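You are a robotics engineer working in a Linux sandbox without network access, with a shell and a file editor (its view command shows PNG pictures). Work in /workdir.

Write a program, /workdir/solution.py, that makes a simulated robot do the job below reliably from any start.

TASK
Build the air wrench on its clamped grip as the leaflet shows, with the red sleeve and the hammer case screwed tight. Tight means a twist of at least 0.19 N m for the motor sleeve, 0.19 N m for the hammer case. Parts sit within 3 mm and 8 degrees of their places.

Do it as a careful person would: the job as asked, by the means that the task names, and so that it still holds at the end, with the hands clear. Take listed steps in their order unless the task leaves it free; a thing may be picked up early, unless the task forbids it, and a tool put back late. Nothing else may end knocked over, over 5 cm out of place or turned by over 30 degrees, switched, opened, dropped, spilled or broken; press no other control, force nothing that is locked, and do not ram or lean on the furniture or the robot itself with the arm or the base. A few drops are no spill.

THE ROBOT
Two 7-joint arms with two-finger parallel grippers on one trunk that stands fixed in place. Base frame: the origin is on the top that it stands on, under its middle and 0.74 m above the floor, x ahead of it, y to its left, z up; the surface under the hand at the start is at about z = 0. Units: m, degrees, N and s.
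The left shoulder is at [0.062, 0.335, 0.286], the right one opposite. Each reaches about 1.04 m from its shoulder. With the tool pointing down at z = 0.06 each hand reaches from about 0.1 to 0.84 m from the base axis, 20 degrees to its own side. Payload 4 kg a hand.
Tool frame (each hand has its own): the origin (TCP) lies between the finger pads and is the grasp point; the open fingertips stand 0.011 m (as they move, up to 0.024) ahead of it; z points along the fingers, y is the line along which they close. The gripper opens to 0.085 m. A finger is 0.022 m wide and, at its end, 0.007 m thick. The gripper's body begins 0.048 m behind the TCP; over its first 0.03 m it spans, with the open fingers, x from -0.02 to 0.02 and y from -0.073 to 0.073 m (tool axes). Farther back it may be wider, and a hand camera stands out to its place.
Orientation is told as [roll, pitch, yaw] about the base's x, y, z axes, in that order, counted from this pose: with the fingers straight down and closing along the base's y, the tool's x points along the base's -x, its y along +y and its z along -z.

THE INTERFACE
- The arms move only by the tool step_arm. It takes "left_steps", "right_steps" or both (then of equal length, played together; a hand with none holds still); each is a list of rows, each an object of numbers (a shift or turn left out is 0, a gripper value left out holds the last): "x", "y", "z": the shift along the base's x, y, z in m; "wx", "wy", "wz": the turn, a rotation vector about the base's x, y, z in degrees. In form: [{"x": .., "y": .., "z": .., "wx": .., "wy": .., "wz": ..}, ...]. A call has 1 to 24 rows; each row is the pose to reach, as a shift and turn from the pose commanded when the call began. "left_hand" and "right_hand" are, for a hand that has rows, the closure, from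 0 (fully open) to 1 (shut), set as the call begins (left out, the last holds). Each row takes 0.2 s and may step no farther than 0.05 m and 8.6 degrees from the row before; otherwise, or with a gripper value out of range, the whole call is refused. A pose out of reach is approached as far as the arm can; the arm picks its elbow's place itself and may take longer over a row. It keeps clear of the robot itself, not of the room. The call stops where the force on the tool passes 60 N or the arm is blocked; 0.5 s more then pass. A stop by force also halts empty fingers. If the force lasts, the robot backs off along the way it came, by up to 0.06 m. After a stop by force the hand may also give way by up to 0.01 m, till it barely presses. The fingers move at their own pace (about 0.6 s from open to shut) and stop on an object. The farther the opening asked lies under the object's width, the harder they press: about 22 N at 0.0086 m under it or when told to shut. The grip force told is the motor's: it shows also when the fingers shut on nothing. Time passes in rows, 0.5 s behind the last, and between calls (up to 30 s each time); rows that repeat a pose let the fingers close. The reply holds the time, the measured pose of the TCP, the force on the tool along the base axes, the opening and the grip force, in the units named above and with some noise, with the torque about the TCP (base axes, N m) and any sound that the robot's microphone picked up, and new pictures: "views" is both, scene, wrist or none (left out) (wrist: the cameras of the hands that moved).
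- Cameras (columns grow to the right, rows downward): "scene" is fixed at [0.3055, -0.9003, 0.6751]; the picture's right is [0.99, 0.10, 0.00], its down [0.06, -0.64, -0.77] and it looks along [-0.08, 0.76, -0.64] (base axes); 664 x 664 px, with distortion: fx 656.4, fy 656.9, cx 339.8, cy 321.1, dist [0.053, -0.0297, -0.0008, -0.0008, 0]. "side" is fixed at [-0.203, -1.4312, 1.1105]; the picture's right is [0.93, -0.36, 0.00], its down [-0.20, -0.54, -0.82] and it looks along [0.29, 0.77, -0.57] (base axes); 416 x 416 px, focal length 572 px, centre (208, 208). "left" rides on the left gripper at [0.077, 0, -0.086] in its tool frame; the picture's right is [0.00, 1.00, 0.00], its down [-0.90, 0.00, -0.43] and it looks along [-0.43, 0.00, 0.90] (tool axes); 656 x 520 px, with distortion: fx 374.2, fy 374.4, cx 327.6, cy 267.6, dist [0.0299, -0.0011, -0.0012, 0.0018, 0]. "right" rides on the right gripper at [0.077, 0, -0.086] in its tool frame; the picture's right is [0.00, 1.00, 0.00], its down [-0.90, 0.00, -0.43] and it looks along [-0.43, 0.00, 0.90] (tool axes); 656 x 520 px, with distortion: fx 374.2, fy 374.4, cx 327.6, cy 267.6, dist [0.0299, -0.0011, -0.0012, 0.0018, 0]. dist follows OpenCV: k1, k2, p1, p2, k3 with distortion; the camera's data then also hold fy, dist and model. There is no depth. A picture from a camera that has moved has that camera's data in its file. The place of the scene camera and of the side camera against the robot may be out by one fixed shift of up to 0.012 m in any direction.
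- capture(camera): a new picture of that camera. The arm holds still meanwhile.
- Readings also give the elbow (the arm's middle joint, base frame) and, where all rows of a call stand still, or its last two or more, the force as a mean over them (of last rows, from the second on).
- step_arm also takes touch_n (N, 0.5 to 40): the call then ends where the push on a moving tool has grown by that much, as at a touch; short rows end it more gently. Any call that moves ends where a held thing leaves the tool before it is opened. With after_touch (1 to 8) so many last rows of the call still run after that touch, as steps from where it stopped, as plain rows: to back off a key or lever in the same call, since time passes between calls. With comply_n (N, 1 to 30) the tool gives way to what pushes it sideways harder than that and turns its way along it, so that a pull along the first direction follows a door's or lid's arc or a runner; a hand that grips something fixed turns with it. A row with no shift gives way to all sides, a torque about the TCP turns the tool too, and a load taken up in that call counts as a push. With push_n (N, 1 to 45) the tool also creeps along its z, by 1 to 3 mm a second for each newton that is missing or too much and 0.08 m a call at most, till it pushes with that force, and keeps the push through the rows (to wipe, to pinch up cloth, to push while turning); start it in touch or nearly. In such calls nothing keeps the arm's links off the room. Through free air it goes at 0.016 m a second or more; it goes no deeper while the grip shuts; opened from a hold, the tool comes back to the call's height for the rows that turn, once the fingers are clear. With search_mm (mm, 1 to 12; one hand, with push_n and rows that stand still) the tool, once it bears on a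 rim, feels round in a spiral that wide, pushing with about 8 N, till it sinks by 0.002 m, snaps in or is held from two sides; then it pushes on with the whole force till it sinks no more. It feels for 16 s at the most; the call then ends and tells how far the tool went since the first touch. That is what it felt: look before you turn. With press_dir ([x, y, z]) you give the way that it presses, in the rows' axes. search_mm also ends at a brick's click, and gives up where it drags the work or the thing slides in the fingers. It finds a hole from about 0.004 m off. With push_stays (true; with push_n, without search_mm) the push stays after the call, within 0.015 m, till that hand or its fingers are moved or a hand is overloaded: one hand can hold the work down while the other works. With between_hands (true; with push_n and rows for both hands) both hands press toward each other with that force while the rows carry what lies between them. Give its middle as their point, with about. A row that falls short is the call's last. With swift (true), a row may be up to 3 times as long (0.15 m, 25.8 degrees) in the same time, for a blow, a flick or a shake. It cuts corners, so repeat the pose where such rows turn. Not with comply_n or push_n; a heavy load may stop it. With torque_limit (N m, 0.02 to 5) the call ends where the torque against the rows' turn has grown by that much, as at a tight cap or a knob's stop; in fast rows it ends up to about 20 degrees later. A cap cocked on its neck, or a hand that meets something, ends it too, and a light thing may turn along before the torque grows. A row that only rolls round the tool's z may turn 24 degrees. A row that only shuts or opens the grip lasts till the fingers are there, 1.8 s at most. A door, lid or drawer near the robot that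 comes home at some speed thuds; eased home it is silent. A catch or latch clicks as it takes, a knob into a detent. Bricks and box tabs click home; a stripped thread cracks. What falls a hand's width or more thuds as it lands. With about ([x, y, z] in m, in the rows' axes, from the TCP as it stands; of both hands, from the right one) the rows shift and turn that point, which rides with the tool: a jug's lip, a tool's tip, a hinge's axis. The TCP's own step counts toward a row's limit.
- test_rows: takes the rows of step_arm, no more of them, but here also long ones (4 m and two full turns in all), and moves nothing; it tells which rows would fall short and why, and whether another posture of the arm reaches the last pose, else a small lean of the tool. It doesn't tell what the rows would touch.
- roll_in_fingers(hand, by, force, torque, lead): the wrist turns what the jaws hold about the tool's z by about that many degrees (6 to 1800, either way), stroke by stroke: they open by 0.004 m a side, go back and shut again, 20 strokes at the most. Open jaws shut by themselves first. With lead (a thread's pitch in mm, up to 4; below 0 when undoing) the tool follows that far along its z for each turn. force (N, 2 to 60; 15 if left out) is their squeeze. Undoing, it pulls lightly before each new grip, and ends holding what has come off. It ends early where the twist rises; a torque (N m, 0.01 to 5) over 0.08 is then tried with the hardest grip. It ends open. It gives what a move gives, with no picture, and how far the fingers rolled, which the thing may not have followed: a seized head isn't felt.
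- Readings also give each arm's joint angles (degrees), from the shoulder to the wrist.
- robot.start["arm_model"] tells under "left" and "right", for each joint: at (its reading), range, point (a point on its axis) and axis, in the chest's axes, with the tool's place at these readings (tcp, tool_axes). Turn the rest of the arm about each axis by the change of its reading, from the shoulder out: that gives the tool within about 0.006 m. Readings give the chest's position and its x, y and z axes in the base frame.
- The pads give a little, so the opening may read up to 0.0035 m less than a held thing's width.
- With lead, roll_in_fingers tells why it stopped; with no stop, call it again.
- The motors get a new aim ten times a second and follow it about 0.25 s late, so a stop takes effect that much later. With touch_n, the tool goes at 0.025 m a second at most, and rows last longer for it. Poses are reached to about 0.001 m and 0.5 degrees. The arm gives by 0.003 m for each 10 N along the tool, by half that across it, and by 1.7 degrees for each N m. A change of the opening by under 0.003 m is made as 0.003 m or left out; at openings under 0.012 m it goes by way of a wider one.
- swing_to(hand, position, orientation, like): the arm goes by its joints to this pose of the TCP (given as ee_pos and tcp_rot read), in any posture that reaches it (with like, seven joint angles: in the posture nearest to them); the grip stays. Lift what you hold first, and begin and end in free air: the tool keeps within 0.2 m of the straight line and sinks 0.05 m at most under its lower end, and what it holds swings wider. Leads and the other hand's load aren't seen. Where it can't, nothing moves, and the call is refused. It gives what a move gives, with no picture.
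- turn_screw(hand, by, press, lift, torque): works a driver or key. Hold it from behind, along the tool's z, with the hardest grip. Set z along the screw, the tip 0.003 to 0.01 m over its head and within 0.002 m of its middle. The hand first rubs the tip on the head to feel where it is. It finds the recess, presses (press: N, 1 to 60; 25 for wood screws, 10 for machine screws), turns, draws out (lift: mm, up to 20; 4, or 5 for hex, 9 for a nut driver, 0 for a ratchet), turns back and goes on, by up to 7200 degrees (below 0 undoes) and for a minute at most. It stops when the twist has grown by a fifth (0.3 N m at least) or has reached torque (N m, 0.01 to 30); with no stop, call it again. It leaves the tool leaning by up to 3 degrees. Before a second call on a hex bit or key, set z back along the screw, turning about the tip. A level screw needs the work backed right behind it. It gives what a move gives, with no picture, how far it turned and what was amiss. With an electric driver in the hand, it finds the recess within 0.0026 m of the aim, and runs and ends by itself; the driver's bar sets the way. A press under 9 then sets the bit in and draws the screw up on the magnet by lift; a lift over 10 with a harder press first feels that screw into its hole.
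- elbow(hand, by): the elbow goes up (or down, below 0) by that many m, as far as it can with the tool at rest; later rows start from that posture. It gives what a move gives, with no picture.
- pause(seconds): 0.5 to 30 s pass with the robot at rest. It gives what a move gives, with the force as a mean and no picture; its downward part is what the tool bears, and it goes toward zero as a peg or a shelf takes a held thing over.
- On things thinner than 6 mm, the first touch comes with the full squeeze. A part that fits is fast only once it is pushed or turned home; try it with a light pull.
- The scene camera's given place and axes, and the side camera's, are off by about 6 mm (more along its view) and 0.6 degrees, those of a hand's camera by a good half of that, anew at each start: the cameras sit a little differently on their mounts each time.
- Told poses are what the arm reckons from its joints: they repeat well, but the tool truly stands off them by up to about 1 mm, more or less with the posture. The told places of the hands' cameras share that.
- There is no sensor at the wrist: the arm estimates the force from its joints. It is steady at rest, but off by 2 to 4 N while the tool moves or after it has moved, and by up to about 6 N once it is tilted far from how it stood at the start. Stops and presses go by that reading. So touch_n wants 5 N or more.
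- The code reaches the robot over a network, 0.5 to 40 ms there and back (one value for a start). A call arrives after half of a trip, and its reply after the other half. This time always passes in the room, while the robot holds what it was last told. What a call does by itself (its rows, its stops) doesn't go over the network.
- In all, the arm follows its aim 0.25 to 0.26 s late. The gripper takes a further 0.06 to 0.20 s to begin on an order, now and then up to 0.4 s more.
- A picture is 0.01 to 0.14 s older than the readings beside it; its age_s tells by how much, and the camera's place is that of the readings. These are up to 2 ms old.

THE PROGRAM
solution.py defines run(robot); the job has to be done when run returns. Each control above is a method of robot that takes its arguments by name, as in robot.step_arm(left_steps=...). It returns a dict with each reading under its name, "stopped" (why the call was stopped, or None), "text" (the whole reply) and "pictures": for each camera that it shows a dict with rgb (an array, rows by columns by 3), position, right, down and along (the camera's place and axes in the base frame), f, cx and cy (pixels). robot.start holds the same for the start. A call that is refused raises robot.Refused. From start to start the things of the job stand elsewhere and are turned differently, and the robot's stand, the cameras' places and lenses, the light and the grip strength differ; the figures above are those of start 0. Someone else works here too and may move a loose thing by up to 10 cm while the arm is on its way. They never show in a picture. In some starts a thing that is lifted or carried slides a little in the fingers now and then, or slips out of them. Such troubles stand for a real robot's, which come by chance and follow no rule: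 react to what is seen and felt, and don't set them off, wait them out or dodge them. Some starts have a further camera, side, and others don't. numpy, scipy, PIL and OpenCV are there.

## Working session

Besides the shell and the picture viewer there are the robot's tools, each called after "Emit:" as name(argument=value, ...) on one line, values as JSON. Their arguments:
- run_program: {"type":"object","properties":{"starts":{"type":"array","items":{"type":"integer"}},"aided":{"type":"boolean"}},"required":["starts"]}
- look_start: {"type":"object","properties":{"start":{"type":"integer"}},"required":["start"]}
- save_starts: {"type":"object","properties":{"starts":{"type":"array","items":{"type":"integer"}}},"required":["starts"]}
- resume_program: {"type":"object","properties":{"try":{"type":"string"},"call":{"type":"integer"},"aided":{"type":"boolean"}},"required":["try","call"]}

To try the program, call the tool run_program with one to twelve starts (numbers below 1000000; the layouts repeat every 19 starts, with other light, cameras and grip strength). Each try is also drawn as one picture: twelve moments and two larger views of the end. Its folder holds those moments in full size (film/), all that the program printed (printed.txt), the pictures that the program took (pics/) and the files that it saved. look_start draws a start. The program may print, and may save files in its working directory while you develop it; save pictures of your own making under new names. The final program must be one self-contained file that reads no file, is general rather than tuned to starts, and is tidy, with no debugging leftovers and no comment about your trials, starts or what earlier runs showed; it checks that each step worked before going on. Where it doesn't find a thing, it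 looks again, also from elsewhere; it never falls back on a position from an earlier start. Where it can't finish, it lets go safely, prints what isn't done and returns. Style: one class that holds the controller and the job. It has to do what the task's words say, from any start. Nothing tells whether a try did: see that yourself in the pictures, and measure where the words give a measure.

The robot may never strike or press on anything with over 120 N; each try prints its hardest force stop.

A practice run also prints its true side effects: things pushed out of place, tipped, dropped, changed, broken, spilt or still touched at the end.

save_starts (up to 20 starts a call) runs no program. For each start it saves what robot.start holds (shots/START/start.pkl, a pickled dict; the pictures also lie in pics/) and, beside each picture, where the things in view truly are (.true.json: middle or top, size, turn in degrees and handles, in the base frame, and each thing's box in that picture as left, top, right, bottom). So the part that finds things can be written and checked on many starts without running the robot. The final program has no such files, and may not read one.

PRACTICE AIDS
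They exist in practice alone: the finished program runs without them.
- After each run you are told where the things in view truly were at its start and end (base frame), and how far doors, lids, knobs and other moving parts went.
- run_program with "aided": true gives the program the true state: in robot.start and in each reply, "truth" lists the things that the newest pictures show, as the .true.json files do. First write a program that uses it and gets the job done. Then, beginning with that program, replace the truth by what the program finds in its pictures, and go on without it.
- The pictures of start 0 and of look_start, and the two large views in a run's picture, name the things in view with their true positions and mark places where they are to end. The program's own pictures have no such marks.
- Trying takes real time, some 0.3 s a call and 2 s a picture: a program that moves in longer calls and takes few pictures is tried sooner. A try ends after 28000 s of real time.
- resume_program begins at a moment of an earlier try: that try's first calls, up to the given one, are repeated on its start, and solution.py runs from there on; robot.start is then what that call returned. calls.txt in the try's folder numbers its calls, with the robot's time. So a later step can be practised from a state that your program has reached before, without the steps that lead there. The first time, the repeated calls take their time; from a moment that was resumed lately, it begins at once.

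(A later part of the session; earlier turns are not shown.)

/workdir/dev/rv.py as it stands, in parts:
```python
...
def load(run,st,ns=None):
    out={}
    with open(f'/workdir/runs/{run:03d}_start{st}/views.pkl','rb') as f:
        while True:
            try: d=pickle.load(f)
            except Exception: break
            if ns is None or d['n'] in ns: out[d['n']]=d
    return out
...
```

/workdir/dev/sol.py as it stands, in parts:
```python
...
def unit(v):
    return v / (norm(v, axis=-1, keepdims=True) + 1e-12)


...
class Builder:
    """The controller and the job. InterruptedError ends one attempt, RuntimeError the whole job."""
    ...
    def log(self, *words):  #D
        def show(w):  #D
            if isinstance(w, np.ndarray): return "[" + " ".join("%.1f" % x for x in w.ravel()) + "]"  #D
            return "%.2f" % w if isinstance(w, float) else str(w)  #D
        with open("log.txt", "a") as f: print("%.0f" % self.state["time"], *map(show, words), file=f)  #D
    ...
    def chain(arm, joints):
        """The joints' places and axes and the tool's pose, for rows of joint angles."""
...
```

```bash
cd /workdir; sed -n 420,760p src/50_job.py; cat dev/sw1.py dev/sw2.py
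```

```text
                    break
            if norm(rotvec(held.T[:3, :3] @ before[:3, :3].T)) < 8:
                return shifted(self.grip[hand] @ step.seat @ symmetry, offset)
        raise InterruptedError(f"the {held.sort.name} sits awry in the fingers")

    def feel(self, hand):
        """Presses down and feels round for the way in."""
        self.state = self.robot.step_arm(**{hand + "_steps": [{"z": 0.0}] * 3}, push_n=10, search_mm=2.5,
                                         press_dir=[0, 0, -1])
        self.aim[hand] = self.pose(hand)
        self.log("  search", self.level() / MM, self.state["stopped"], self.state["text"][-100:])  #D
        self.check_hold()

    def feed(self, step, seat):
        """Lowers the held part into its place, feeling for the way where it meets an edge; whether it got there."""
        hand, slanting = self.held.hand, abs(self.held.T[2, 2]) < 0.9
        tool = shifted(seat, Z * (step.entry - step.seat[2, 3])) @ inv(self.held.T)
        self.move(hand, shifted(tool, Z * 0.006), 0.008)
        self.trim(hand, tool, 0.0003)
        for twist in (0, 0, 4, -8) if step.sort.period else (0, 0, 0):
            if twist:
                self.move(hand, shifted(turned(self.aim[hand], turn(Z, twist), seat[:3, 3]), Z * 0.002))
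            self.nudge(hand, -Z * (self.level() - step.free + 0.004 * step.bears), stride=0.003, touch_n=8)
            self.log("  in", self.state["stopped"] is not None, self.level() / MM, "want", step.free / MM, (self.pose(hand)[:2, 3] - tool[:2, 3]) / MM, np.array(self.state[hand + "_ft_force"]))  #D
            if slanting and self.level() > step.entry - 0.008:
                break
            if self.level() > step.free + 0.0025:
                self.look(hand)  #D
                self.feel(hand)
            if self.level() < step.free + 0.0025:
                if not step.bears and self.level() < step.free - 0.001:
                    self.nudge(hand, Z * (step.free - self.level()), stride=0.003)
                return True
            if norm((self.aim[hand] - tool)[:2, 3]) > 0.003:
                break
        return False

    def roll(self, hand, by, lead, **options):
        """Turns what the jaws hold along its thread; the turns made, and whether the twist rose to what is asked."""
        self.state = self.robot.roll_in_fingers(hand=hand, by=by, force=15, lead=lead, **options)
        self.aim[hand] = self.pose(hand)
        self.log("  screw", self.pose(hand)[2, 3] / MM, self.state["stopped"], self.state["fingers rolled"], [v for k, v in self.state.items() if "sound" in k])  #D
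        return abs(self.state["fingers rolled"]) / 360, "torque asked for" in (self.state["stopped"] or "")

    def wind(self, hand, start, step):
        """Like roll, for up to twenty single strokes.

        Before each the open hand goes back onto the thread's axis, lest the part rub on what turns inside it.
        """
        total = 0
        for _ in range(20):
            centred = shifted(start, -Z * total * step.lead * MM)
            self.move(hand, centred, 0.01)
            self.trim(hand, centred, 0.0004)
            turns, tight = self.roll(hand, 48, step.lead, torque=TIGHT)
            total += turns
            if step.sort is CASE:
                self.move(hand, shifted(centred, Z * 0.045), 0.012)
                self.follow_anvil([self.look(hand)], 0.07)
                self.move(hand, centred, 0.012)
            if tight:
                break
        return total, tight

    def follow_anvil(self, views, gain):
        """Notes from its square drive how far the case has dragged the anvil round by now; the anvil's pose.

        A new heading has to fit better than the last by this gain.
        """
        seat = self.grip[views[0].hand] @ self.steps[-2].seat
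        trials = {degrees: self.align(DRIVE, seat @ spin(degrees), views, 0.002, 0.0004)
                  for degrees in range(self.dragged - 66, self.dragged + 24, 2)}
        best = max(trials, key=lambda degrees: trials[degrees][1])
        self.log("  DRAG", len(views), best, trials[best][1], trials[self.dragged][1], trials[best + 44 if best + 44 in trials else best - 44][1], (trials[best][0][:3, 3] - seat[:3, 3]) / MM)  #D
        if trials[best][1] > max(trials[self.dragged][1] + gain, 0.24):
            self.dragged = best
        return trials[self.dragged][0]

    def comes_off(self, held, place):
        """Grips a part again at the place where it was let go, and tries it with a light pull."""
        self.move(held.hand, frame(place, self.aim[held.hand][:3, :3]), 0.003, touch_n=10)
        self.nudge(held.hand, 0, opening=0)
        self.held = held
        if not self.nudge(held.hand, Z * 0.015, stride=0.002, touch_n=12):
            return True
        self.move(held.hand, frame(place, self.aim[held.hand][:3, :3]), 0.003)
        self.let_go()
        return False

    def screw(self, step):
        """Screws the held part down till the twist is well over what is asked, after all the turns of its thread.

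        A part that comes tight too soon is undone. One that its thread doesn't take is the wrong way round.
        """
        held, hand, total = self.held, self.held.hand, 0
        place, sunk = self.aim[hand][:3, 3], self.level() < step.free - 0.0015
        start = frame([*self.grip[hand][:2, 3], place[2]], turn(Z, bearing_of(-self.aim[hand][:3, 0])) @ DOWN)
        self.let_go()
        for call in range(5):
            turns, tight = self.wind(hand, shifted(start, -Z * min(total, 3) * step.lead * MM), step)
            total += turns
            if tight and total * step.lead * MM > 0.7 * (step.free - step.seat[2, 3]):
                return
            if tight:
                self.roll(hand, -360 * total - 90, -step.lead)
            if (tight or sunk or call) and self.comes_off(held, place):
                self.draw_out(step)
                if held.sort.reversible and not tight:
                    held.T, held.sure = end_for_end(held.sort, held.T), True
                raise InterruptedError(f"the thread doesn't take the {held.sort.name}")
        raise RuntimeError(f"the {held.sort.name} doesn't come tight")

    def twist_test(self, hand, step):  #D
        import os  #D
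        if not os.getcwd().endswith("900001"): return  #D
        for torque in (0.45, 0.6, 0.8, 1.1):  #D
            self.log("  LADDER", torque); self.roll(hand, 180, step.lead, torque=torque); self.log("  ", self.state["text"][-300:].replace("\n", " | "))  #D
            self.nudge(hand, 0, opening=0); A = self.aim[hand]  #D
            for k in (0, 0, 0.6, 1.2, 1.6, 2, 2.5, 3, 4, 6):  #D
                self.move(hand, turned(A, turn(Z, k), A[:3, 3])); r = self.robot.pause(seconds=0.6); self.state = {**self.state, **r}  #D
                self.log("  TWIST", step.sort.name, k, "%.2f" % rotvec(self.pose(hand)[:3, :3] @ A[:3, :3].T)[2], "%.2f" % self.state[hand + "_wrist_torque"][2])  #D
        self.roll(hand, 180, step.lead, torque=TIGHT)  #D
  #D
    def draw_out(self, step):
        self.nudge(self.held.hand, Z * (step.entry + 0.025 - self.level()), stride=0.005, touch_n=25)

    def top_of(self, step):
        return apply(self.grip["left"] @ step.seat, Z * step.sort.height)

    def colour_on_top(self, sort, T, views, screens):
        """The share of a part's top face that shows its colour, and not a dark hole."""
        way, radius = sort.ways[0], norm(sort.skin[:, :2], axis=1) / MM
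        on_top = (sort.skin[:, 2] > sort.height - 1e-5) & (radius < way.ring[0]) & (radius > way.ring[1])
        top, shown, seen = apply(T, sort.skin[on_top]), 0, 5
        for view in views:
            lit = view.soft.max(2) > 0.4 * np.median(view.soft)
            coloured = self.material(view, [*way.material.split(), "wood"]) & lit
            clear, coloured = (sample(image, self.project(view, top)[None], cv2.INTER_NEAREST)[0]
                               * self.in_sight(view, top, screens) for image in (view.clear, coloured & view.clear))
            shown, seen = shown + coloured.sum(), seen + clear.sum()
        return shown / seen

    def proud(self, step, views, least):
        """How far a part stands over its seat in these views; None if they don't show it with this score."""
        if not views:
            return None
        seat, screens = self.grip[views[0].hand] @ step.seat, self.stack(views[0].hand, step)
        rises = np.arange(-2, 32) * MM
        trials = [self.align(step.sort, shifted(seat, Z * rise), views, 0.0008, 0.0004, screens) for rise in rises]
        scores = np.array([score for _, score in trials])
        raised = scores.max() > max(scores[:5].max() + 0.05, 0.26)
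        best = scores.argmax() if raised else scores[:5].argmax()
        colour = step.bears or self.colour_on_top(step.sort, trials[best][0], views, screens)
        self.log("  check", scores[:5].max(), rises[scores[:5].argmax()] / MM, "else", scores[6:].max(), rises[6 + scores[6:].argmax()] / MM, "colour", colour)  #D
        return rises[best] * raised if scores[best] > least and colour > 0.1 else None

    def back_off(self, hand):
        """Raises the hand over the work and opens it."""
        top = max(0.1, *(self.top_of(step)[2] for step in self.steps if step.done))
        self.nudge(hand, Z * max(0.02, top + 0.05 - self.aim[hand][2, 3]), stride=0.012)
        self.nudge(hand, 0, opening=max(0.05, self.width(hand)))

    def glance(self, hand):
        """Two views of the work from over it."""
        first = self.look(hand)
        across = self.aim[hand][:3, 1] * [1, 1, 0]
        self.nudge(hand, across * math.copysign(0.045, across @ ([0.4, 0, 0] - self.aim[hand][:3, 3])), stride=0.025)
        return [first, self.look(hand)]

    def press(self, hand, step, rise, tool):
        """Presses a part home with the fingertips, from over the pose in which the tool let it go."""
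        opening = max(0.0, step.sort.holds[0].width - 0.011)
        top = self.top_of(step)[2] + fingertip(opening)
        self.move(hand, frame([*tool[:2, 3], top + rise + 0.015], tool[:3, :3]), 0.01, opening)
        self.nudge(hand, -Z * (rise + 0.018), stride=0.002, touch_n=8)
        self.log("  PRESS", rise / MM, (self.pose(hand)[2, 3] - top) / MM)  #D
        self.back_off(hand)

    def confirm(self, hand, step, tool):
        """Sees that a part that was let go sits; one that stands proud is pressed home, or else is loose again.

        One that was felt to go in but can't be made out there counts as seated, unless it is seen to lie about.
        """
        rise = self.proud(step, self.glance(hand), 0.17)
        if rise and step.pitches == (0,):
            self.press(hand, step, rise, tool)
            rise = self.proud(step, self.glance(hand), 0.17)
        if rise == 0:
            return
        views, known = self.look_around(self.top_of(step)), len(self.parts)
        rise = self.proud(step, views, 0.17)
        step.done = rise == 0
        if rise:
            self.parts.append(loose_part(step.sort, shifted(self.grip[hand] @ step.seat, Z * rise)))
        elif rise is None and views:
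            self.find_parts(views, around(self.top_of(step), 0.19), tumbled=True)
            self.parts[known:] = [part for part in self.parts[known:] if part.sort is step.sort and part.score > 0.33]
        step.done = len(self.parts) == known
        if not step.done:
            raise InterruptedError(f"the {step.sort.name} doesn't sit in its place")

    def insert(self, step):
        """Builds the held part in, and sees that it sits."""
        hand = self.held.hand
        for attempt in range(3):
            if self.feed(step, self.line_up(step, attempt or step.pitches != (0,))):
                break
            self.draw_out(step)
        else:
            raise InterruptedError(f"the {step.sort.name} doesn't go in")
        if step.lead:
            self.screw(step)
            self.twist_test(hand, step)  #D
        else:
            self.let_go()
        step.done, tool = True, self.aim[hand]
        self.back_off(hand)
        if not step.lead:
            self.confirm(hand, step, tool)

    def square_up(self):
        """Turns the anvil back by its square drive if the case has dragged it round; whether it stood in line."""
        views = self.look_around(self.top_of(self.steps[-2]))
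        if not views:
            raise InterruptedError("the anvil is out of sight")
        hand, drive, T = views[0].hand, ANVIL.holds[2], self.follow_anvil(views, 0.02)
        back = -wrap(self.dragged, ANVIL.period)
        self.log("SQUARE", hand, self.dragged)  #D
        if abs(back) <= 4:
            return True
        tools = T @ spin(np.arange(0, 360, 90)) @ frame(drive.centre, DOWN)
        tools = shifted(tools, Z * (fingertip(drive.width) - drive.depth))
        halfway = self.postures(hand, turned(tools, turn(Z, back / 2), T[:3, 3]))[0]
        tool = tools[abs(halfway[:, 6]).argmin()]
        self.travel(hand, shifted(tool, Z * 0.03), 0.03)
        self.trim(hand, tool, 0.0006)
        if not self.nudge(hand, -Z * 0.03, stride=0.005, touch_n=10):
            self.nudge(hand, 0, opening=0)
            self.log("  shut", self.width(hand) / MM, np.array(self.state[hand + "_ft_force"]))  #D
            if abs(self.width(hand) - drive.width) < 0.002:
                self.move(hand, turned(self.aim[hand], turn(Z, back), T[:3, 3]))
                self.dragged = 0
            self.log("  turned", np.array(self.state[hand + "_wrist_torque"]) * 100, np.array(self.state[hand + "_ft_force"]))  #D
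            self.nudge(hand, 0, opening=0.03)
        self.back_off(hand)
        raise InterruptedError("the anvil stood out of line")

    def carry_out(self, part, pick, step):
        self.log("PICK", part.sort.name, math.degrees(math.acos(np.clip(part.T[2, 2], -1, 1))), middle_of(part) / MM, pick.hand, pick.hold.width / MM, pick.grasp, pick.cost, pick.opening / MM, pick.target and middle_of(pick.target) / MM)  #D
        self.take(part, pick)
        if pick.target:
            self.set_down(pick.target)
        else:
            self.insert(step)

    def check_seat(self, step):
        """Sees whether a part that was lost over its place has dropped into it, or stands loose there."""
        views = self.look_around(self.top_of(step))
        rise = self.proud(step, views, 0.28)
        if rise == 0 and not step.lead:
            step.done, self.trail = True, None
        elif rise is not None:
            part = loose_part(step.sort, shifted(self.grip[views[0].hand] @ step.seat, Z * rise))
            if step.sort in self.wanted() and len(self.phantoms_at(part)) < 2:
                self.parts.append(part)
                self.trail = None

    def advance(self, step):
        """One pick towards a step, unless its part has dropped into its place; whether the step is done."""
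        self.limit()  #D
        if not (step.done or self.trail is None) and norm((self.trail - self.top_of(step))[:2]) < 0.012:
            self.check_seat(step)
        if not step.done:
            self.carry_out(*self.choose(step), step)
        return step.done

    def recover(self):
        """After a mishap: the hands go up, an empty one opening first, and what is still held is put down.

        A hand that is at the end of its reach, or that the robot itself is in the way of, makes for the open bench.
        """
        cornered = "would meet" in self.state["text"]
        for hand in HANDS:
            if hand not in self.parked:
                if not (self.held and self.held.hand == hand) and self.width(hand) < 0.08:
                    closure = max(0.0, 0.85 - self.width(hand) / 0.085)
                    self.state = self.robot.step_arm(**{hand + "_steps": [{"z": 0.0}], hand + "_hand": closure})
                if cornered or abs(self.joints(hand)[0, 3]) < 30:
                    aside = unit((self.arm[hand].shoulder + 0.4 * X - self.aim[hand][:3, 3]) * [1, 1, 0])
                    self.nudge(hand, aside * 0.04 + Z * 0.025, stride=0.005, touch_n=12)
                if self.aim[hand][2, 3] < 0.26:
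                    self.nudge(hand, Z * 0.04, stride=0.01)
        if self.held:
            self.put_away()

    def persist(self, action, attempts):
        """Repeats an action, recovering from each mishap, till it tells that it is done."""
        mishap = None
        for _ in range(attempts):
            try:
                if mishap:
                    self.recover()
                    mishap = None
                if action():
                    return
            except (InterruptedError, self.robot.Refused) as trouble:
                mishap = trouble
                self.log("MISHAP", mishap)  #D
                print("Trying again:", mishap)
        raise RuntimeError(str(mishap or "no attempt led anywhere"))

    def withdraw(self):
        for hand in sorted(HANDS, key=lambda hand: hand in self.parked):
            self.park(hand)
        return True

    def skew(self, step, sign):  #D
        import os  #D
        if step.sort is ANVIL and "_start12" in os.getcwd(): step.seat = step.seat @ spin(-sign * (8 + 5 * (int(os.getcwd()[-2:]) % 10)))  #D
  #D
    def build(self):
        try:
            self.persist(self.get_ready, 3)
            self.persist(self.make_room, 12)
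            for step in self.steps:
                self.skew(step, 1)  #D
                self.persist(lambda: self.advance(step), 24)
                self.skew(step, -1)  #D
            self.persist(self.square_up, 4)
        except RuntimeError as reason:
            self.log("FAILED", reason)  #D
            left = ", ".join(step.sort.name for step in self.steps if not step.done) or "nothing"
            print(f"Gave up: {reason}. Not built in: {left}.")
        try:
            self.persist(lambda: self.put_away() if self.held else self.withdraw(), 4)
        except RuntimeError as reason:
            print("The hands are not clear:", reason)


def run(robot):
    Builder(robot).build()
from rv import *
class FakeRobot:
    class Refused(Exception): pass
    def __init__(s,st): s.start=pickle.load(open(f'../shots/{st%19}/start.pkl','rb'))
D=load(29,5018,[17,60]); d=D[60]; b=Builder(FakeRobot(5018)); b.log=lambda *a:print(*a)
b.mount=d['mount']; b.grip=d['grip']; b.bench=d['bench']; b.room,b.wood=D[17]['room']
for s,(nm,seat) in zip(b.steps,d['stack']): s.done=True; s.seat=seat
b.parts=[loose_part(KN[nm],T) for nm,_,T in d['parts']]; b.parked={'right'}
p=[p for p in b.parts if p.sort is BEARING][0]; step=[s for s in b.steps if not s.done][0]
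pick=b.best_plan(p,step); print(pick.hand,pick.grasp,pick.cost)
planned=p.T@pick.offset; out=b.way_out(planned); tips=apply(planned,finger_skin(pick.opening,pick.hold.width)); above=(points_of(p)@out).max()-(tips@out).min()+0.004
goal=shifted(planned,out*above+Z*0.022); print(goal[:3,3])
h='right'; q0=b.postures(h,b.rest[h][None])[0]; print('q0',q0)
for lift in(0,0.03,0.06,0.1):
    q1=b.postures(h,shifted(goal,Z*lift)[None])[0]; print(lift,q1)
    if lift==0.06:
        P=b.chain(b.arm[h],np.linspace(q0[0],q1[0],21))[2]
        for k,T in enumerate(P): print(k,T[:3,3]*1e3,np.linspace(q0[0],q1[0],21)[k])
print('stopped at',b.chain(b.arm[h],np.array([[61.9,31.6,4.9,104.7,-3.4,48.4,-67.2]]))[2][0][:3,3]*1e3)
from scipy.optimize import least_squares
G=shifted(goal,Z*0.03); s0=np.array([-25.9,2.7,10.7,102.6,-0.4,74.9,36.6]); stop=np.array([61.9,31.6,4.9,104.7,-3.4,48.4,-67.2])
def ik(G,q,q3):
    def f(x):
        qq=np.insert(x,2,q3); T=b.chain(b.arm[h],qq[None])[2][0]; return np.r_[(T[:3,3]-G[:3,3])*1e3,rotvec(T[:3,:3]@G[:3,:3].T)*5]
    return np.insert(least_squares(f,np.delete(q,2)).x,2,q3)
q=b.postures(h,G[None])[0][0]
for q3 in range(-40,41,10):
    q1=ik(G,q,q3); s=(stop-s0)@(q1-s0)/norm(q1-s0)**2; print(q3,q1,'share %.2f'%s,'res',stop-s0-s*(q1-s0))
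P=b.chain(b.arm[h],np.linspace(s0,q,41))[2][:,:3,3]; c=unit(P[-1]-P[0]); off=P-P[0]; print('bulge',norm(off-np.outer(off@c,c),axis=1).max(),norm(P-np.linspace(P[0],P[-1],41),axis=1).max())
T=b.chain(b.arm[h],stop[None])[2][0]; off=T[:3,3]-P[0]; print('stop off line',(off-(off@c)*c)*1e3,off@c/norm(P[-1]-P[0]),T[:3,2],G[:3,2])
import glob,re,numpy as np
np.set_printoptions(precision=1,suppress=True,linewidth=170)
R=[]
for d in sorted(glob.glob('/workdir/runs/02[479]_start*')):
    L=open(d+'/log.txt').read().split('\n')
    for k,l in enumerate(L):
        m=re.match(r'(\d+) +swing (\w+) (\S+) (\S+) \[(.*)\] (\S+)',l)
        if m and 'STOP' not in L[k+1]: R.append((float(m[3]),float(m[4]),float(m[6]),d.split('/')[-1],m[1],m[2],m[5]))
a=np.array([r[:3] for r in R]); print(len(a))
for lo in range(0,330,30):
    m=(a[:,0]>=lo)&(a[:,0]<lo+30)
    if m.any(): print(lo,m.sum(),np.percentile(a[m,1]-a[m,0]/20,[0,5,50,90,97,99,100]))
ex=a[:,1]-a[:,0]/20
for k in np.argsort(-ex)[:40]: print('%.1f'%ex[k],R[k])
print('posture off',np.percentile(a[:,2],[50,90,99,100]))
for k in np.argsort(-a[:,2])[:10]: print(R[k])
```

```bash
cd /workdir/dev; cat > sw3.py <<'E'
from rv import *
import glob,re
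class FakeRobot:
    class Refused(Exception): pass
    def __init__(s,st): s.start=pickle.load(open(f'../shots/{st%19}/start.pkl','rb'))
b=Builder(FakeRobot(5018))
R=[]
for d in sorted(glob.glob('/workdir/runs/029_start*')):
    L=open(d+'/log.txt').read().split('\n'); last={}
    for k,l in enumerate(L):
        m=re.match(r'(\d+) +swing (\w+) (\S+) (\S+) \[(.*)\] (\S+)',l)
        if m:
            q=np.array(m[5].split(),float); h=m[2]
            if h in last:
                way=b.chain(b.arm[h],np.linspace(last[h],q,21))[2][:,:3,3]
                c=unit(way[-1]-way[0]+1e-9); off=way-way[0]
                R.append((norm(way-np.linspace(way[0],way[-1],21),axis=1).max(),norm(off-np.outer(np.clip(off@c,0,norm(off[-1])),c),axis=1).max(),way[[0,-1],2].min()-way[:,2].min(),float(m[4])-float(m[3])/20,float(m[3]),d[-4:],m[1]))
            last[h]=q
a=np.array([r[:5] for r in R]); print(len(a), 'refused', sum(open(d+'/log.txt').read().count('REFUSED') for d in glob.glob('/workdir/runs/029_start*')))
for t in (0.1,0.15,0.17,0.19,0.2,0.22): print(t,(a[:,0]>t).sum(),(a[:,1]>t).sum())
for t in (0.02,0.03,0.04,0.05): print('sag',t,(a[:,2]>t).sum())
for k in np.argsort(-a[:,1])[:25]: print(np.round(a[k],3),R[k][5:])
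print()
for k in np.argsort(-a[:,2])[:12]: print(np.round(a[k],3),R[k][5:])
E
python3 sw3.py; grep -n "def loose_part" -A8 ../src/*.py; grep -n "awry" -B14 -A3 ../runs/029_start5022/log.txt | grep -v "swing\|look" | head -90
```

```text
1093 refused 10
0.1 145 139
0.15 53 48
0.17 41 35
0.19 29 25
0.2 24 22
0.22 13 11
sag 0.02 13
sag 0.03 7
sag 0.04 5
sag 0.05 3
[  0.28   0.27   0.     0.27 102.6 ] ('5019', '439')
[  0.27   0.26   0.     0.85 119.  ] ('5023', '170')
[  0.26   0.26   0.     0.76 108.9 ] ('5018', '499')
[  0.25   0.25   0.     0.1  115.9 ] ('5020', '448')
[  0.25   0.24   0.     0.13 115.4 ] ('5018', '576')
[  0.25   0.24   0.     0.19 108.2 ] ('5022', '464')
[  0.24   0.23   0.     0.83 157.3 ] ('5021', '343')
[  0.23   0.23   0.     0.15 106.9 ] ('5021', '995')
[ 0.25  0.22  0.    0.9  92.  ] ('5020', '1022')
[  0.23   0.22   0.     1.08 114.3 ] ('5015', '400')
[  0.22   0.22   0.     0.18 110.4 ] ('5014', '124')
[ 0.22  0.21  0.    0.75 99.  ] ('5023', '802')
[  0.21   0.21   0.     0.07 106.7 ] ('5014', '260')
[  0.21   0.21   0.     0.77 168.7 ] ('5023', '66')
[ 0.22  0.21  0.    1.31 89.8 ] ('5019', '264')
[  0.21   0.21   0.     0.79 170.2 ] ('5019', '64')
[  0.21   0.21   0.     0.62 169.6 ] ('5018', '65')
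[  0.23   0.2    0.     0.79 146.3 ] ('5019', '484')
[  0.2    0.2    0.     0.74 169.2 ] ('5014', '63')
[ 0.21  0.2   0.    0.32 65.7 ] ('5023', '961')
[  0.2    0.2    0.     0.69 170.1 ] ('5021', '64')
[ 0.21  0.2   0.    0.66 98.8 ] ('5018', '1014')
[  0.2    0.19   0.     0.29 108.2 ] ('5022', '528')
[ 0.2   0.19  0.    0.21 91.8 ] ('5018', '125')
[ 0.2   0.19  0.    0.23 97.5 ] ('5019', '123')

[ 0.11  0.11  0.08  0.91 89.8 ] ('5018', '515')
[ 0.13  0.13  0.06  0.94 99.2 ] ('5022', '1098')
[ 0.1   0.1   0.05  0.94 93.2 ] ('5014', '695')
[  0.1    0.1    0.05   0.97 100.6 ] ('5021', '1191')
[  0.17   0.16   0.04   0.84 111.2 ] ('5015', '1053')
[  0.1    0.06   0.04   0.7  127.9 ] ('5023', '1014')
[  0.2    0.1    0.03   1.8  103.9 ] ('5029', '1097')
[ 0.18  0.13  0.03  0.99 86.2 ] ('5015', '1218')
[ 0.04  0.03  0.03  1.62 47.6 ] ('5023', '1028')
[  0.06   0.06   0.03   1.85 129.  ] ('5023', '981')
[ 0.05  0.05  0.02  0.83 57.4 ] ('5021', '750')
[  0.21   0.18   0.02   0.77 112.7 ] ('5015', '1036')
../src/14_maps.py:34:def loose_part(sort, T, **facts):
../src/14_maps.py-35-    """A part at rest.
../src/14_maps.py-36-
../src/14_maps.py-37-    laid_out: the robot put it there; sure: its ends, though they look alike, are told apart;
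../src/14_maps.py-38-    doubt: the cost of going for a part that the pictures bear out poorly.
../src/14_maps.py-39-    """
../src/14_maps.py-40-    return record(**{"sort": sort, "T": T, "failures": [], "laid_out": False, "sure": False, "doubt": 0, **facts})
../src/14_maps.py-41-
../src/14_maps.py-42-
473-899   at [0.1 -0.5 -0.2] False False
474-900   shut 20.10 [0.0 -0.6 -0.2] [-0.3 2.7 -2.5]
477-910   held 0.45 1
478-915   down True [-0.3 -0.2 0.1] [0.6 3.0 -4.0]
479-917 PICK anvil 96.40 [260.0 120.0 12.2] left 20.00 [90.0 50.0 0.0] 11.49 33.00 None
483-928   seen anvil 0.43 [2.2 -3.7 0.0] [2.0 3.5 0.2]
484-930     trim [0.1 -0.4] [-0.0 0.2 0.1]
485-931   at [-0.2 -0.3 0.5] False False
486-932   shut 19.60 [-0.1 0.2 -0.1] [0.9 3.8 0.2]
487:934 MISHAP the anvil sits awry in the fingers
490-938   held 0.20 1
491-943   down True [0.3 0.0 -0.0] [3.3 1.1 1.0]
492-945 PICK anvil 96.40 [260.0 40.0 12.2] left 20.00 [90.0 50.0 0.0] 11.82 33.00 None
495-948   seen anvil 0.42 [0.6 -1.1 0.0] [2.8 4.9 0.6]
496-950     trim [0.5 -0.3] [0.0 0.1 0.1]
497-950     trim [-0.8 0.4] [-0.0 0.2 0.1]
498-951     trim [0.1 0.0] [-0.0 0.2 0.0]
499-953   at [-0.6 0.3 -0.7] False False
500-954   shut 20.10 [-0.4 0.6 -0.4] [2.3 0.6 0.5]
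501:956 MISHAP the anvil sits awry in the fingers
504-959   held 0.36 1
505-964   down True [-0.4 -0.2 0.3] [0.7 1.9 1.1]
506-966 PICK anvil 96.40 [260.0 40.0 12.2] left 20.00 [90.0 50.0 0.0] 11.82 33.00 None
509-969   seen anvil 0.43 [1.8 -1.0 0.0] [2.9 5.1 0.5]
510-971     trim [0.2 -0.2] [0.0 0.0 -0.0]
511-972   at [0.7 -0.2 -0.1] False False
512-974   shut 20.10 [-0.4 -0.1 0.2] [0.9 1.8 1.7]
513:975 MISHAP the anvil sits awry in the fingers
516-979   held 0.33 1
```

```bash
cd /workdir; cat src/40_plan.py
```

```text
    # ------------------------------------------------------------- planning

    def stack(self, hand, without=None):
        """The grip and what is built on it, as this hand sees their places."""
        grip = self.grip[hand]
        built = [step for step in self.steps if step.done and step is not without]
        return [(GRIP, grip)] + [(step.sort, grip @ step.seat) for step in built]

    def heights(self, without=None, work=None):
        """The map of heights, without one part; work stands in for the grip and what is built on it."""
        if work is None:
            work = self.stack("left") if self.grip else []
        bodies = work + [(part.sort, part.T) for part in self.parts if part is not without]
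        return np.maximum(self.room, relief(*(apply(T, body.skin) for body, T in bodies)))

    @staticmethod
    def obstacles(heights, floor=0.0):
        """The heights over a floor, with growing margins (mm) around them."""
        heights = heights * (heights > floor + 0.003)
        maps = {margin: grown(heights, margin * MM) for margin in (0, 2, 5, 10, 18)}
        return record(maps=maps, coarse=cv2.dilate(maps[18], np.ones((41, 41), np.uint8)), floor=floor)

    @staticmethod
    def leaning(degrees):
        """The cost of a tool that leans so far."""
        return np.where(degrees < 58, degrees / 15 + (degrees / 55) ** 4, np.inf)

    def crowding(self, tools, fingers, obstacles, sink=0.0):
        """How far each pose leans and how little room it leaves, coming from above; infinite where there is none.

        The floor may stop the fingers short of the pose by as much as sink.
        """
        floor = obstacles.floor - sink - MM
        lean = np.degrees(np.arccos(np.clip(-tools[:, 2, 2], -1, 1)))
        skew = abs(tools[:, 2, 1])
        cost = np.where(skew < 0.52, self.leaning(lean) - 0.8 * tools[:, 2, 0] + 8 * skew, np.inf)
        for points, penalties in ((fingers, {0: np.inf, 2: 3, 5: 1.5, 10: 0.4}),
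                                  (HAND_SKIN, {5: np.inf, 10: 2, 18: 0.7})):
            live = np.flatnonzero(np.isfinite(cost))
            placed = apply(tools[live], points)
            cells = cells_of(placed)
            for margin, penalty in penalties.items():
                under = obstacles.maps[margin][cells]
                least = np.where((under > 0) | (points is HAND_SKIN), under + 0.6 * margin * MM, floor)
                cost[live[(placed[..., 2] < least).any(1)]] += penalty
        return cost

    def strain(self, hand, tools, cost, obstacles, beside=None):
        """Adds how hard the arm reaches each pose, and one above it; infinite where it can't.

        The other hand stands at the pose beside, or else at rest.
        """
        idle = other_than(hand)
        other = self.links(idle, self.postures(idle, (self.rest[idle] if beside is None else beside)[None])[0])[0]
        other = np.vstack([other, self.arm[idle].shoulder + np.outer((-0.08, 0, 0.08), Z)])
        cost = cost.copy()
        for height in (0.1, 0):
            live = np.isfinite(cost)
            if live.any():
                poses = shifted(tools[live], Z * height)
                joints, spare = self.postures(hand, poses)
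                links = np.hstack([self.links(hand, joints), apply(poses, [[0.06, 0, -0.13]])])
                apart = norm(links[:, :, None] - other, axis=3).min((1, 2))
                low = (links[:, :10, 2] - 0.05 < obstacles.coarse[cells_of(links[:, :10])]).any(1)
                effort = (abs(joints[:, 6]) / 600 + np.maximum(0, 25 - spare) / 25
                          + np.maximum(0, 25 - abs(joints[:, 5])) / 12 + np.maximum(0, 0.18 - apart) * 40
                          + np.maximum(0, 0.14 - apart) * 200 * (beside is None))
                cost[live] += np.where((spare < 4) | (apart < 0.12) | low, np.inf, effort)
        return cost

    @staticmethod
    def way_out(tools):
        """The steepest direction in which the jaws come off a part."""
        return unit(Z - tools[..., :3, 1] * tools[..., 2:3, 1])

    def tools_for(self, part, T, grip, chosen, floor):
        """Tool poses for some grasps of a hold, with the fingertips over the floor; and which of them grip well."""
        tip = fingertip(grip.width)
        tools = T @ frame(grip.centre, grip.R[chosen])
        along = np.clip(grip.grasps[chosen, 2] * MM + np.clip(tools[:, 2, 0] / 0.7, -1, 1) * 0.006, -0.0085, 0.0085)
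        tools = tools @ frame(np.c_[along, 0 * along, 0 * along + grip.depth - tip])
        lowest = (tools[:, 2, 3] + tip * tools[:, 2, 2] - 0.011 * abs(tools[:, 2, 0])
                  - (grip.width / 2 + 0.014) * abs(tools[:, 2, 1]))
        out = self.way_out(tools)
        tools = shifted(tools, out * (np.maximum(0, floor + 0.0008 - lowest) / out[:, 2].clip(0.1))[:, None])
        centre = apply(inv(tools), apply(T, grip.centre)[None])[:, 0]
        bite = np.minimum(tip - centre[:, 2], 0.011 - abs(centre[:, 0]))
        body = np.vstack([finger_skin(grip.width + 0.006, grip.width)[::2], HAND_SKIN[HAND_SKIN[:, 2] > -0.065]])
        fouls = inside(part.sort.tubes, apply(inv(T) @ tools, body)).any(1)
        return tools, (bite > -0.0005) & ~fouls

    def picks(self, part, obstacles, holds, penalty):
        """The ways to take a part, the easiest first; penalty tells the extra cost of each pitch."""
        sort, found = part.sort, []
        poses = [part.T] + [end_for_end(sort, part.T)] * (sort.reversible and not part.sure)
        for T, grip in product(poses, holds):
            extra = penalty(abs(grip.grasps[:, 1])) + abs(grip.grasps[:, 2]) / 6
            chosen = np.flatnonzero(np.isfinite(extra) & (T[2, :3] @ grip.R[..., 2].T < -0.54)
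                                    & (abs(T[2, :3] @ grip.R[..., 1].T) < 0.52))
            if not len(chosen):
                continue
            tools, sound = self.tools_for(part, T, grip, chosen, points_of(part)[:, 2].min())
            openings = np.clip(grip.width + np.array([0.013, 0.008, 0.0045]), 0.013, 0.085)
            costs = np.array([self.crowding(tools, finger_skin(opening, grip.width), obstacles) + tightness
                              for opening, tightness in zip(openings, (0, 0.8, 2))])
            overhang = norm((apply(T, grip.centre) - middle_of(part))[:2]) / 0.008
            base = np.where(sound, costs.min(0) + extra[chosen] + overhang, np.inf)
            for hand in HANDS:
                cost = self.strain(hand, tools, base, obstacles) + self.reluctance(hand)
                for failed_hand, R in part.failures:
                    cost += 4 * (failed_hand == hand) * (np.einsum("nij,ij->n", tools[:, :3, :3], R) > 2.8)
                found += [record(hand=hand, T=inv(tools[k]) @ T, offset=inv(part.T) @ tools[k], hold=grip,
                                 grasp=grip.grasps[chosen[k]], opening=openings[costs[:, k].argmin()],
                                 cost=cost[k], sure=part.sure, target=None) for k in np.flatnonzero(np.isfinite(cost))]
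        return sorted(found, key=lambda pick: pick.cost)

    def best_seat(self, held, step, obstacles):
        """Of the turns in which a held part may go in, the easiest: its cost and the turn."""
        turns = spin(np.arange(0, 360, step.sort.period or 10))
        local = shifted(step.seat, Z * (step.free - step.seat[2, 3])) @ turns @ inv(held.T)
        across = np.degrees(np.arccos(np.clip(abs(local[:, 0, 1]), 0, 1)))
        fits = (across < step.across + 3) & (norm(local[:, :2, 3], axis=1) >= step.outside)
        tools = self.grip[held.hand] @ local
        width = held.hold.width
        cost = self.crowding(tools, finger_skin(width + 0.008, width), obstacles) + across / 30 * (step.across < 90)
        cost = self.strain(held.hand, tools, np.where(fits, cost, np.inf), obstacles)
        return cost.min(), turns[cost.argmin()]

    def direct_pick(self, part, step, scene):
        """The easiest pick from which the part can go straight in, if there is one."""
        seats, best = {}, record(cost=np.inf)
        for pick in self.picks(part, scene.bench, step.sort.holds[:1],
                               lambda pitch: np.where(np.isin(pitch, step.pitches), 0, np.inf)):
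            if pick.cost < best.cost and not (step.lead and pick.grasp[2]):
                key = pick.hand, pick.grasp[0] % (step.sort.period or 10), *pick.grasp[1:]
                if key not in seats:
                    seats[key] = self.best_seat(pick, step, scene.grip)[0]
                pick.cost += seats[key]
                best = min(best, pick, key=lambda option: option.cost)
        return best if np.isfinite(best.cost) else None

    def free_places(self, held, sort, way, obstacles):
        """Poses in which a held part can be set down on the open bench, the easiest first.

        A squat part that is held at a slant may be let go a little over the bench.
        """
        hand, width = held.hand, held.hold.width
        room = cv2.distanceTransform((obstacles.maps[0] == 0).astype(np.uint8), cv2.DIST_L2, 3) * CELL
        spots = np.mgrid[0.12:0.56:0.02, -0.46:0.47:0.02].reshape(2, -1).T
        room = room[cells_of(spots)] - norm(apply(way.T, sort.skin)[:, :2], axis=1).max()
        reach, to_work = (norm(spots - point[:2], axis=1) for point in (self.arm[hand].shoulder, self.grip[hand][:, 3]))
        merit = (30 * np.minimum(room, 0.07) - 6 * np.maximum(abs(reach - 0.42), 0.08) - 3 * abs(to_work - 0.17)
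                 - 10 * np.maximum(0, 0.24 - spots[:, 0]))
        merit[(room < 0.012) | (to_work < 0.11)] = -np.inf
        rolled = way.T @ spin(np.arange(0, 360, 360 if way.ring else 5 if sort.rolls else 90))
        skews = abs((rolled @ inv(held.T))[:, 2, 1])
        rolled = rolled[skews < skews.min() + 0.02]
        rolled = shifted(rolled, -np.outer(apply(rolled, sort.skin)[..., 2].min(1), Z))
        poses, merits = [], []
        while len(merits) < 8 and np.isfinite(merit.max()):
            spot = spots[merit.argmax()]
            poses.append(np.vstack([frame([*spot, self.bench]) @ spin(yaw) @ rolled for yaw in range(0, 360, 20)]))
            merits.append(np.full(len(poses[-1]), merit.max()))
            merit[norm(spots - spot, axis=1) < 0.07] = -np.inf
        if not poses:
            return []
        poses = np.vstack(poses)
        tools = poses @ inv(held.T)
        sink = 0.009 * (bool(way.ring) and sort.height < 1.5 * sort.radius)
        cost = self.crowding(tools, finger_skin(min(0.085, width + 0.008), width), obstacles, sink)
        cost = self.strain(hand, tools, cost - np.concatenate(merits), obstacles)
        return [loose_part(sort, poses[k], laid_out=True, sure=held.sure)
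                for k in np.argsort(cost) if np.isfinite(cost[k])]

    @staticmethod
    def stations(sort):
        """The ways in which a part is set down, from the nearest to its seat to the farthest."""
        return [min(ways, key=lambda way: way.tilt) for tilt in (0, 90, 180)
                for ways in [[way for way in sort.ways if abs(way.tilt - tilt) < 30]] if ways]

    def transfer(self, part, way, scene, sequel):
        """A pick that takes a part to rest in this way on the open bench, where its sequel is easiest."""
        tried = set()
        for pick in self.picks(part, scene.bench, part.sort.holds, lambda pitch: self.leaning(abs(pitch - way.tilt))):
            key = pick.hand, pick.hold.identity, pick.grasp[1]
            if len(tried) < 8 and key not in tried:
                tried.add(key)
                least = np.inf
                for rank, target in enumerate(self.free_places(pick, part.sort, way, scene.open)[:40:5]):
                    following = sequel(target) if least > 3 + 0.3 * rank else None
                    if following and following.cost + 0.3 * rank < least:
                        least, pick.target = following.cost + 0.3 * rank, target
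                if pick.target:
                    return pick
        return None

    def plan(self, part, step, scene, stops):
        """A pick after which the part goes in with so many stops on the bench; its target is the first stop."""
        if not stops:
            return self.direct_pick(part, step, scene)
        later = record(bench=scene.open, open=scene.open, grip=scene.grip)
        return self.transfer(part, self.stations(part.sort)[stops - 1], scene,
                             lambda target: self.plan(target, step, later, stops - 1))

    def scene_for(self, part):
        heights = self.heights(part)
        return record(bench=self.obstacles(heights, points_of(part)[:, 2].min()),
                      open=self.obstacles(heights, self.bench),
                      grip=self.obstacles(self.heights(part, self.stack("left")[:1]) * self.off_axis()))

    def off_axis(self):
        """The map's cells that the work doesn't cover."""
        return 1 - around(self.grip["left"][:3, 3], 0.033)

    def best_plan(self, part, step):
        """The plan with the fewest stops, unless one more stop is much easier."""
        scene, best = self.scene_for(part), None
        easy = (0, 7 if step.pitches == (0,) else 12, 15, 18)
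        for stops in range(len(self.stations(part.sort)) + 1):
            if best and (best.cost < easy[stops] or part.laid_out and len(part.failures) < 2):
                break
            pick = self.plan(part, step, scene, stops)
            if pick:
                pick.cost += 3 * stops
                best = pick if not best or pick.cost < best.cost else best
        return best

    def clearing(self, part):
        """A pick that takes a part out of the way, if there is one."""
        scene = self.scene_for(part)
        picks = (self.transfer(part, way, scene, lambda _: record(cost=0)) for way in self.stations(part.sort))
        return next(filter(None, picks), None)

    def raking(self, part):
        """The easiest stroke by which the shut fingertips draw a low part out into the open, if there is one."""
        points, scene, fingers = points_of(part)[::5], self.scene_for(part), finger_skin(0, 0)
        leans = np.vstack([turn(Y, (0, -6, 6, -20, 20)), turn(X, (-12, 12, -28, 28))])
        spots = apply(part.T, np.outer((0.5, 0.2, 0.8), Z * part.sort.height))
        tools = np.vstack([frame(spot, turn(Z, yaw) @ leans @ DOWN) @ frame(edge - Z * fingertip(0))
                           for spot in spots for yaw in range(0, 360, 15)
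                           for edge in (X * 0.01, -X * 0.01, Y * 0.006, -Y * 0.006)])
        start = self.crowding(tools, fingers, scene.bench) + np.repeat((0, 1, 1), len(tools) // 3)
        strokes = []
        for hand in HANDS:
            reach = self.strain(hand, tools, start, scene.bench)
            best = np.argsort(reach)[:30]
            for way in turn(Z, np.arange(0, 360, 20)) @ (X * 0.05):
                path = np.outer(np.linspace(0.1, 1, 7), way)
                cost = (reach[best] + 60 * (scene.bench.maps[0][cells_of(points + path[:, None])] > 0).mean()
                        + 8 * (scene.open.maps[18][cells_of(points + way)] > 0).mean()
                        + np.mean([self.crowding(shifted(tools[best], by), fingers, scene.bench) for by in path], 0))
                strokes.append(record(hand=hand, tool=tools[best[cost.argmin()]], way=way, cost=cost.min()))
        return min((stroke for stroke in strokes if stroke.cost < 40), key=lambda stroke: stroke.cost, default=None)
```

```bash
cd /workdir/dev; grep -n "anvil" ../runs/029_start5022/log.txt | head -30; sed -n 455,482p ../runs/029_start5022/log.txt; sed -n 516,560p ../runs/029_start5022/log.txt; cat rv.py; grep -n "ANVIL" ../src/1*.py -A4 | head -70
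```

```text
468:890 PICK anvil 96.38 [631.0 -396.8 12.2] right 20.00 [90.0 105.0 0.0] 6.06 33.00 [260.0 120.0 12.2]
471:896   seen anvil 0.37 [-0.3 0.9 0.0] [-1.0 -0.1 -0.6]
479:917 PICK anvil 96.40 [260.0 120.0 12.2] left 20.00 [90.0 50.0 0.0] 11.49 33.00 None
483:928   seen anvil 0.43 [2.2 -3.7 0.0] [2.0 3.5 0.2]
487:934 MISHAP the anvil sits awry in the fingers
492:945 PICK anvil 96.40 [260.0 40.0 12.2] left 20.00 [90.0 50.0 0.0] 11.82 33.00 None
495:948   seen anvil 0.42 [0.6 -1.1 0.0] [2.8 4.9 0.6]
501:956 MISHAP the anvil sits awry in the fingers
506:966 PICK anvil 96.40 [260.0 40.0 12.2] left 20.00 [90.0 50.0 0.0] 11.82 33.00 None
509:969   seen anvil 0.43 [1.8 -1.0 0.0] [2.9 5.1 0.5]
513:975 MISHAP the anvil sits awry in the fingers
519:986 PICK anvil 96.40 [260.0 40.0 12.2] left 20.00 [90.0 50.0 0.0] 11.82 33.00 None
522:989   seen anvil 0.40 [-5.5 0.2 0.0] [-8.7 -14.6 0.3]
523:989 MISHAP the anvil has moved
524:992 PICK anvil 96.39 [255.5 39.6 12.2] left 20.00 [100.0 50.0 0.0] 10.63 33.00 None
527:994   seen anvil 0.42 [0.4 0.2 0.0] [0.4 0.6 0.1]
710:1430 MISHAP the anvil stood out of line
873     trim [0.2 0.5] [0.1 0.2 0.1]
874   at [-0.1 -0.2 -0.1] False False
875   shut 16.80 [0.3 0.0 -0.2] [0.5 2.0 -0.7]
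880     swing right 32.50 2.20 [39.9 5.9 0.0 113.1 -0.1 61.1 -1.1] 0.37
881     look 90
881   sight 0.67 [-0.5 0.6 0.0] [0.0 0.0 0.0]
882     trim [0.4 -0.0] [0.0 -0.2 0.1]
883     trim [0.3 -0.1] [0.0 -0.2 0.1]
884     trim [-0.8 0.7] [0.0 -0.2 0.2]
886   in False 143.90 want 143.50 [-0.1 0.7] [-0.2 3.7 1.2]
889     look 91
890     look 92
890   check 0.35 -1.00 else 0.30 4.00 colour 0.79
890 PICK anvil 96.38 [631.0 -396.8 12.2] right 20.00 [90.0 105.0 0.0] 6.06 33.00 [260.0 120.0 12.2]
895     swing right 53.50 4.80 [-8.1 40.7 0.3 80.1 -4.2 51.4 13.5] 0.52
896     look 93
896   seen anvil 0.37 [-0.3 0.9 0.0] [-1.0 -0.1 -0.6]
897     trim [-0.1 -0.2] [-0.1 -0.2 -0.2]
899   at [0.1 -0.5 -0.2] False False
900   shut 20.10 [0.0 -0.6 -0.2] [-0.3 2.7 -2.5]
909     swing right 73.10 4.00 [65.3 32.6 -1.3 99.4 2.2 39.7 -8.1] 1.30
910     look 94
910   held 0.45 1
915   down True [-0.3 -0.2 0.1] [0.6 3.0 -4.0]
917 PICK anvil 96.40 [260.0 120.0 12.2] left 20.00 [90.0 50.0 0.0] 11.49 33.00 None
924     swing right 92.40 5.20 [-27.3 2.5 9.4 102.7 -0.5 74.6 37.0] 9.40
927     swing left 54.00 3.40 [-1.8 41.3 -0.4 131.2 -54.0 50.2 -7.2] 0.58
928     look 95
979   held 0.33 1
979   SLID 0.42 [0.8 -0.1 2.1] [0.0 0.8 0.7]
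984   down True [0.2 0.1 0.5] [3.0 2.9 1.7]
986 PICK anvil 96.40 [260.0 40.0 12.2] left 20.00 [90.0 50.0 0.0] 11.82 33.00 None
988     swing left 15.40 1.50 [15.0 37.6 1.2 124.1 -56.0 55.6 -27.1] 1.20
989     look 101
989   seen anvil 0.40 [-5.5 0.2 0.0] [-8.7 -14.6 0.3]
989 MISHAP the anvil has moved
992 PICK anvil 96.39 [255.5 39.6 12.2] left 20.00 [100.0 50.0 0.0] 10.63 33.00 None
994     swing left 14.30 1.60 [11.7 36.2 -1.5 129.9 -62.0 50.8 -14.6] 1.50
994     look 102
994   seen anvil 0.42 [0.4 0.2 0.0] [0.4 0.6 0.1]
996     trim [-0.4 -0.0] [0.0 -0.0 0.2]
998   at [0.3 -0.1 -0.1] False False
999   shut 19.60 [-0.3 -0.1 -0.1] [0.9 3.2 0.6]
1013     swing left 138.90 11.20 [35.8 46.8 -4.0 57.0 -39.0 104.0 121.9] 4.00
1014     look 103
1014   sight 0.59 [-0.5 0.2 0.0] [0.0 0.0 0.0]
1014   watch 6.27 0.12
1019     swing right 81.90 5.00 [-18.7 10.7 1.0 110.4 -35.8 89.0 -44.9] 1.00
1020     look 104
1025     swing right 81.30 4.90 [-30.3 2.9 6.0 102.4 -0.3 75.0 36.5] 6.00
1025   sight 0.74 [-0.4 0.0 -0.0] [0.0 0.0 0.0]
1025   held 0.39 2
1025   SLID 0.40 [0.0 0.3 -0.5] [-0.1 0.3 -0.9]
1027     trim [0.1 0.3] [0.1 -0.2 -0.0]
1030   in False 125.69 want 125.50 [0.4 0.0] [1.0 3.9 6.9]
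1035     look 105
1036     look 106
1036   check 0.40 2.00 else 0.39 4.00 colour True
1036 PICK case 94.20 [316.2 -432.4 27.7] right 54.70 [270.0 -105.0 0.0] 8.57 67.70 [260.0 40.0 27.7]
1045     swing left 133.60 9.60 [7.2 -5.6 4.9 110.6 0.3 75.0 -2.5] 5.00
1048     swing right 37.70 2.70 [-21.1 22.0 2.0 125.2 -1.8 43.6 -1.3] 2.00
1049     look 107
1049   seen case 0.40 [-0.3 0.1 0.0] [0.0 0.0 0.2]
1050     trim [0.3 0.2] [-0.0 0.0 0.2]
1053   at [-0.5 0.1 0.1] False False
1054   shut 54.40 [0.5 -0.2 0.1] [1.3 1.4 -2.0]
1062     swing right 80.70 4.40 [59.9 23.9 -1.7 81.4 0.1 85.5 -1.6] 1.70
1064     look 108
1064   held 0.40 1
1069   down True [-0.0 -0.2 -0.0] [0.4 2.3 -0.8]
1072 PICK case 94.20 [260.0 40.0 27.7] left 54.70 [90.0 50.0 0.0] 11.98 67.70 [240.0 -280.0 40.0]
1077     swing right 89.80 5.20 [-29.6 2.7 6.9 102.5 -0.3 74.9 36.6] 6.90
1081     swing left 71.00 3.90 [78.3 42.6 -2.1 96.1 28.4 79.7 24.6] 2.10
from dimfit import *
KN={k.name:k for k in KINDS}
def load(run,st,ns=None):
    out={}
    with open(f'/workdir/runs/{run:03d}_start{st}/views.pkl','rb') as f:
        while True:
            try: d=pickle.load(f)
            except Exception: break
            if ns is None or d['n'] in ns: out[d['n']]=d
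    return out
def view(d):
    b=mk(); b.mount=d['mount']; b.grip=d['grip']; b.bench=d['bench']; rgb=cv2.imdecode(d['jpg'],1)
    v=b.make_view(dict(rgb=rgb,f=d['focal'][0],fy=d['focal'][1],cx=d['centre'][0],cy=d['centre'][1],dist=d['dist']),d['hand'],d['tool'],d['width'],STAND); v.soft=rgb
    return b,v
def part(d,name,near=None):
    c=[p for p in d['parts'] if p[0]==name]; return min(c,key=lambda p:norm(p[2][:3,3]-d['tool'][:3,3]))
if __name__=='__main__':
    run,st=int(sys.argv[1]),int(sys.argv[2]); ns=list(map(int,sys.argv[3:])); D=load(run,st,ns)
    grid([view(D[n])[1].soft for n in ns],n=3 if len(ns)!=4 else 2,s=1 if len(ns)<5 else .8)
def seen_views(run,st,name,key='seen'):
    L=open(f'/workdir/runs/{run:03d}_start{st}/log.txt').read().split('\n'); ns=[int(L[k-1].split()[-1]) for k,l in enumerate(L) if f'  {key} {name}' in l]
    return list(load(run,st,ns).values())
def bake(d):
    b,v=view(d); v.tool0=v.tool; v.tool=v.tool@d['mount'][d['hand']]@inv(N0); return v
../src/12_kinds.py:126:ANVIL = kind(
../src/12_kinds.py-127-    "anvil", [tube(3.9, 0, 27.3), tube(10, 37, 66.4), tube(6.8, 27.3, 37, 0, 13.6), tube(6.8, 27.3, 37, 0, -13.6),
../src/12_kinds.py-128-              tube(12.7, 27.3, 37), tube(6.3, 66.4, 81.4)],
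../src/12_kinds.py-129-    [ring(3.3, 1), ring(10, 37), ring(10, 66.4)] + lugs(27.3) + lugs(37) + [DRIVE.edges],
../src/12_kinds.py-130-    [lying(STEEL, 96.4), standing(STEEL, 37, 12, 0, 180)],
--
../src/12_kinds.py:141:KINDS = (SLEEVE, BRONZE, CASE, ROTOR, CYLINDER, CAGE, ALLOY, ANVIL, BEARING, BUSH, VANE, SPRING, PIN)
../src/12_kinds.py-142-
../src/12_kinds.py-143-# Materials by their colour against the bench: log(red / green), log(blue / green).
../src/12_kinds.py-144-MATERIALS = {"bench": (0.0, 0.0), "grey": (0.19, 0.14), "blue": (0.02, 0.3), "brass": (0.42, -0.52),
../src/12_kinds.py-145-             "wood": (0.42, -0.25), "brown": (0.66, -0.22), "red": (0.7, 0.02), "wall": (0.42, 0.15)}
--
../src/16_steps.py:32:    anvil = step(ANVIL, 125.5, 153, cage, 90, pitches=(40, 45, 50, 55))
../src/16_steps.py-33-    case = step(CASE, 106.5, 207, cage, free=111.5, lead=1.5)
../src/16_steps.py-34-    return [bearing, bronze, rotor, cylinder, *vanes, alloy, upper, sleeve, cage, *pins, bush, spring, anvil, case]
```

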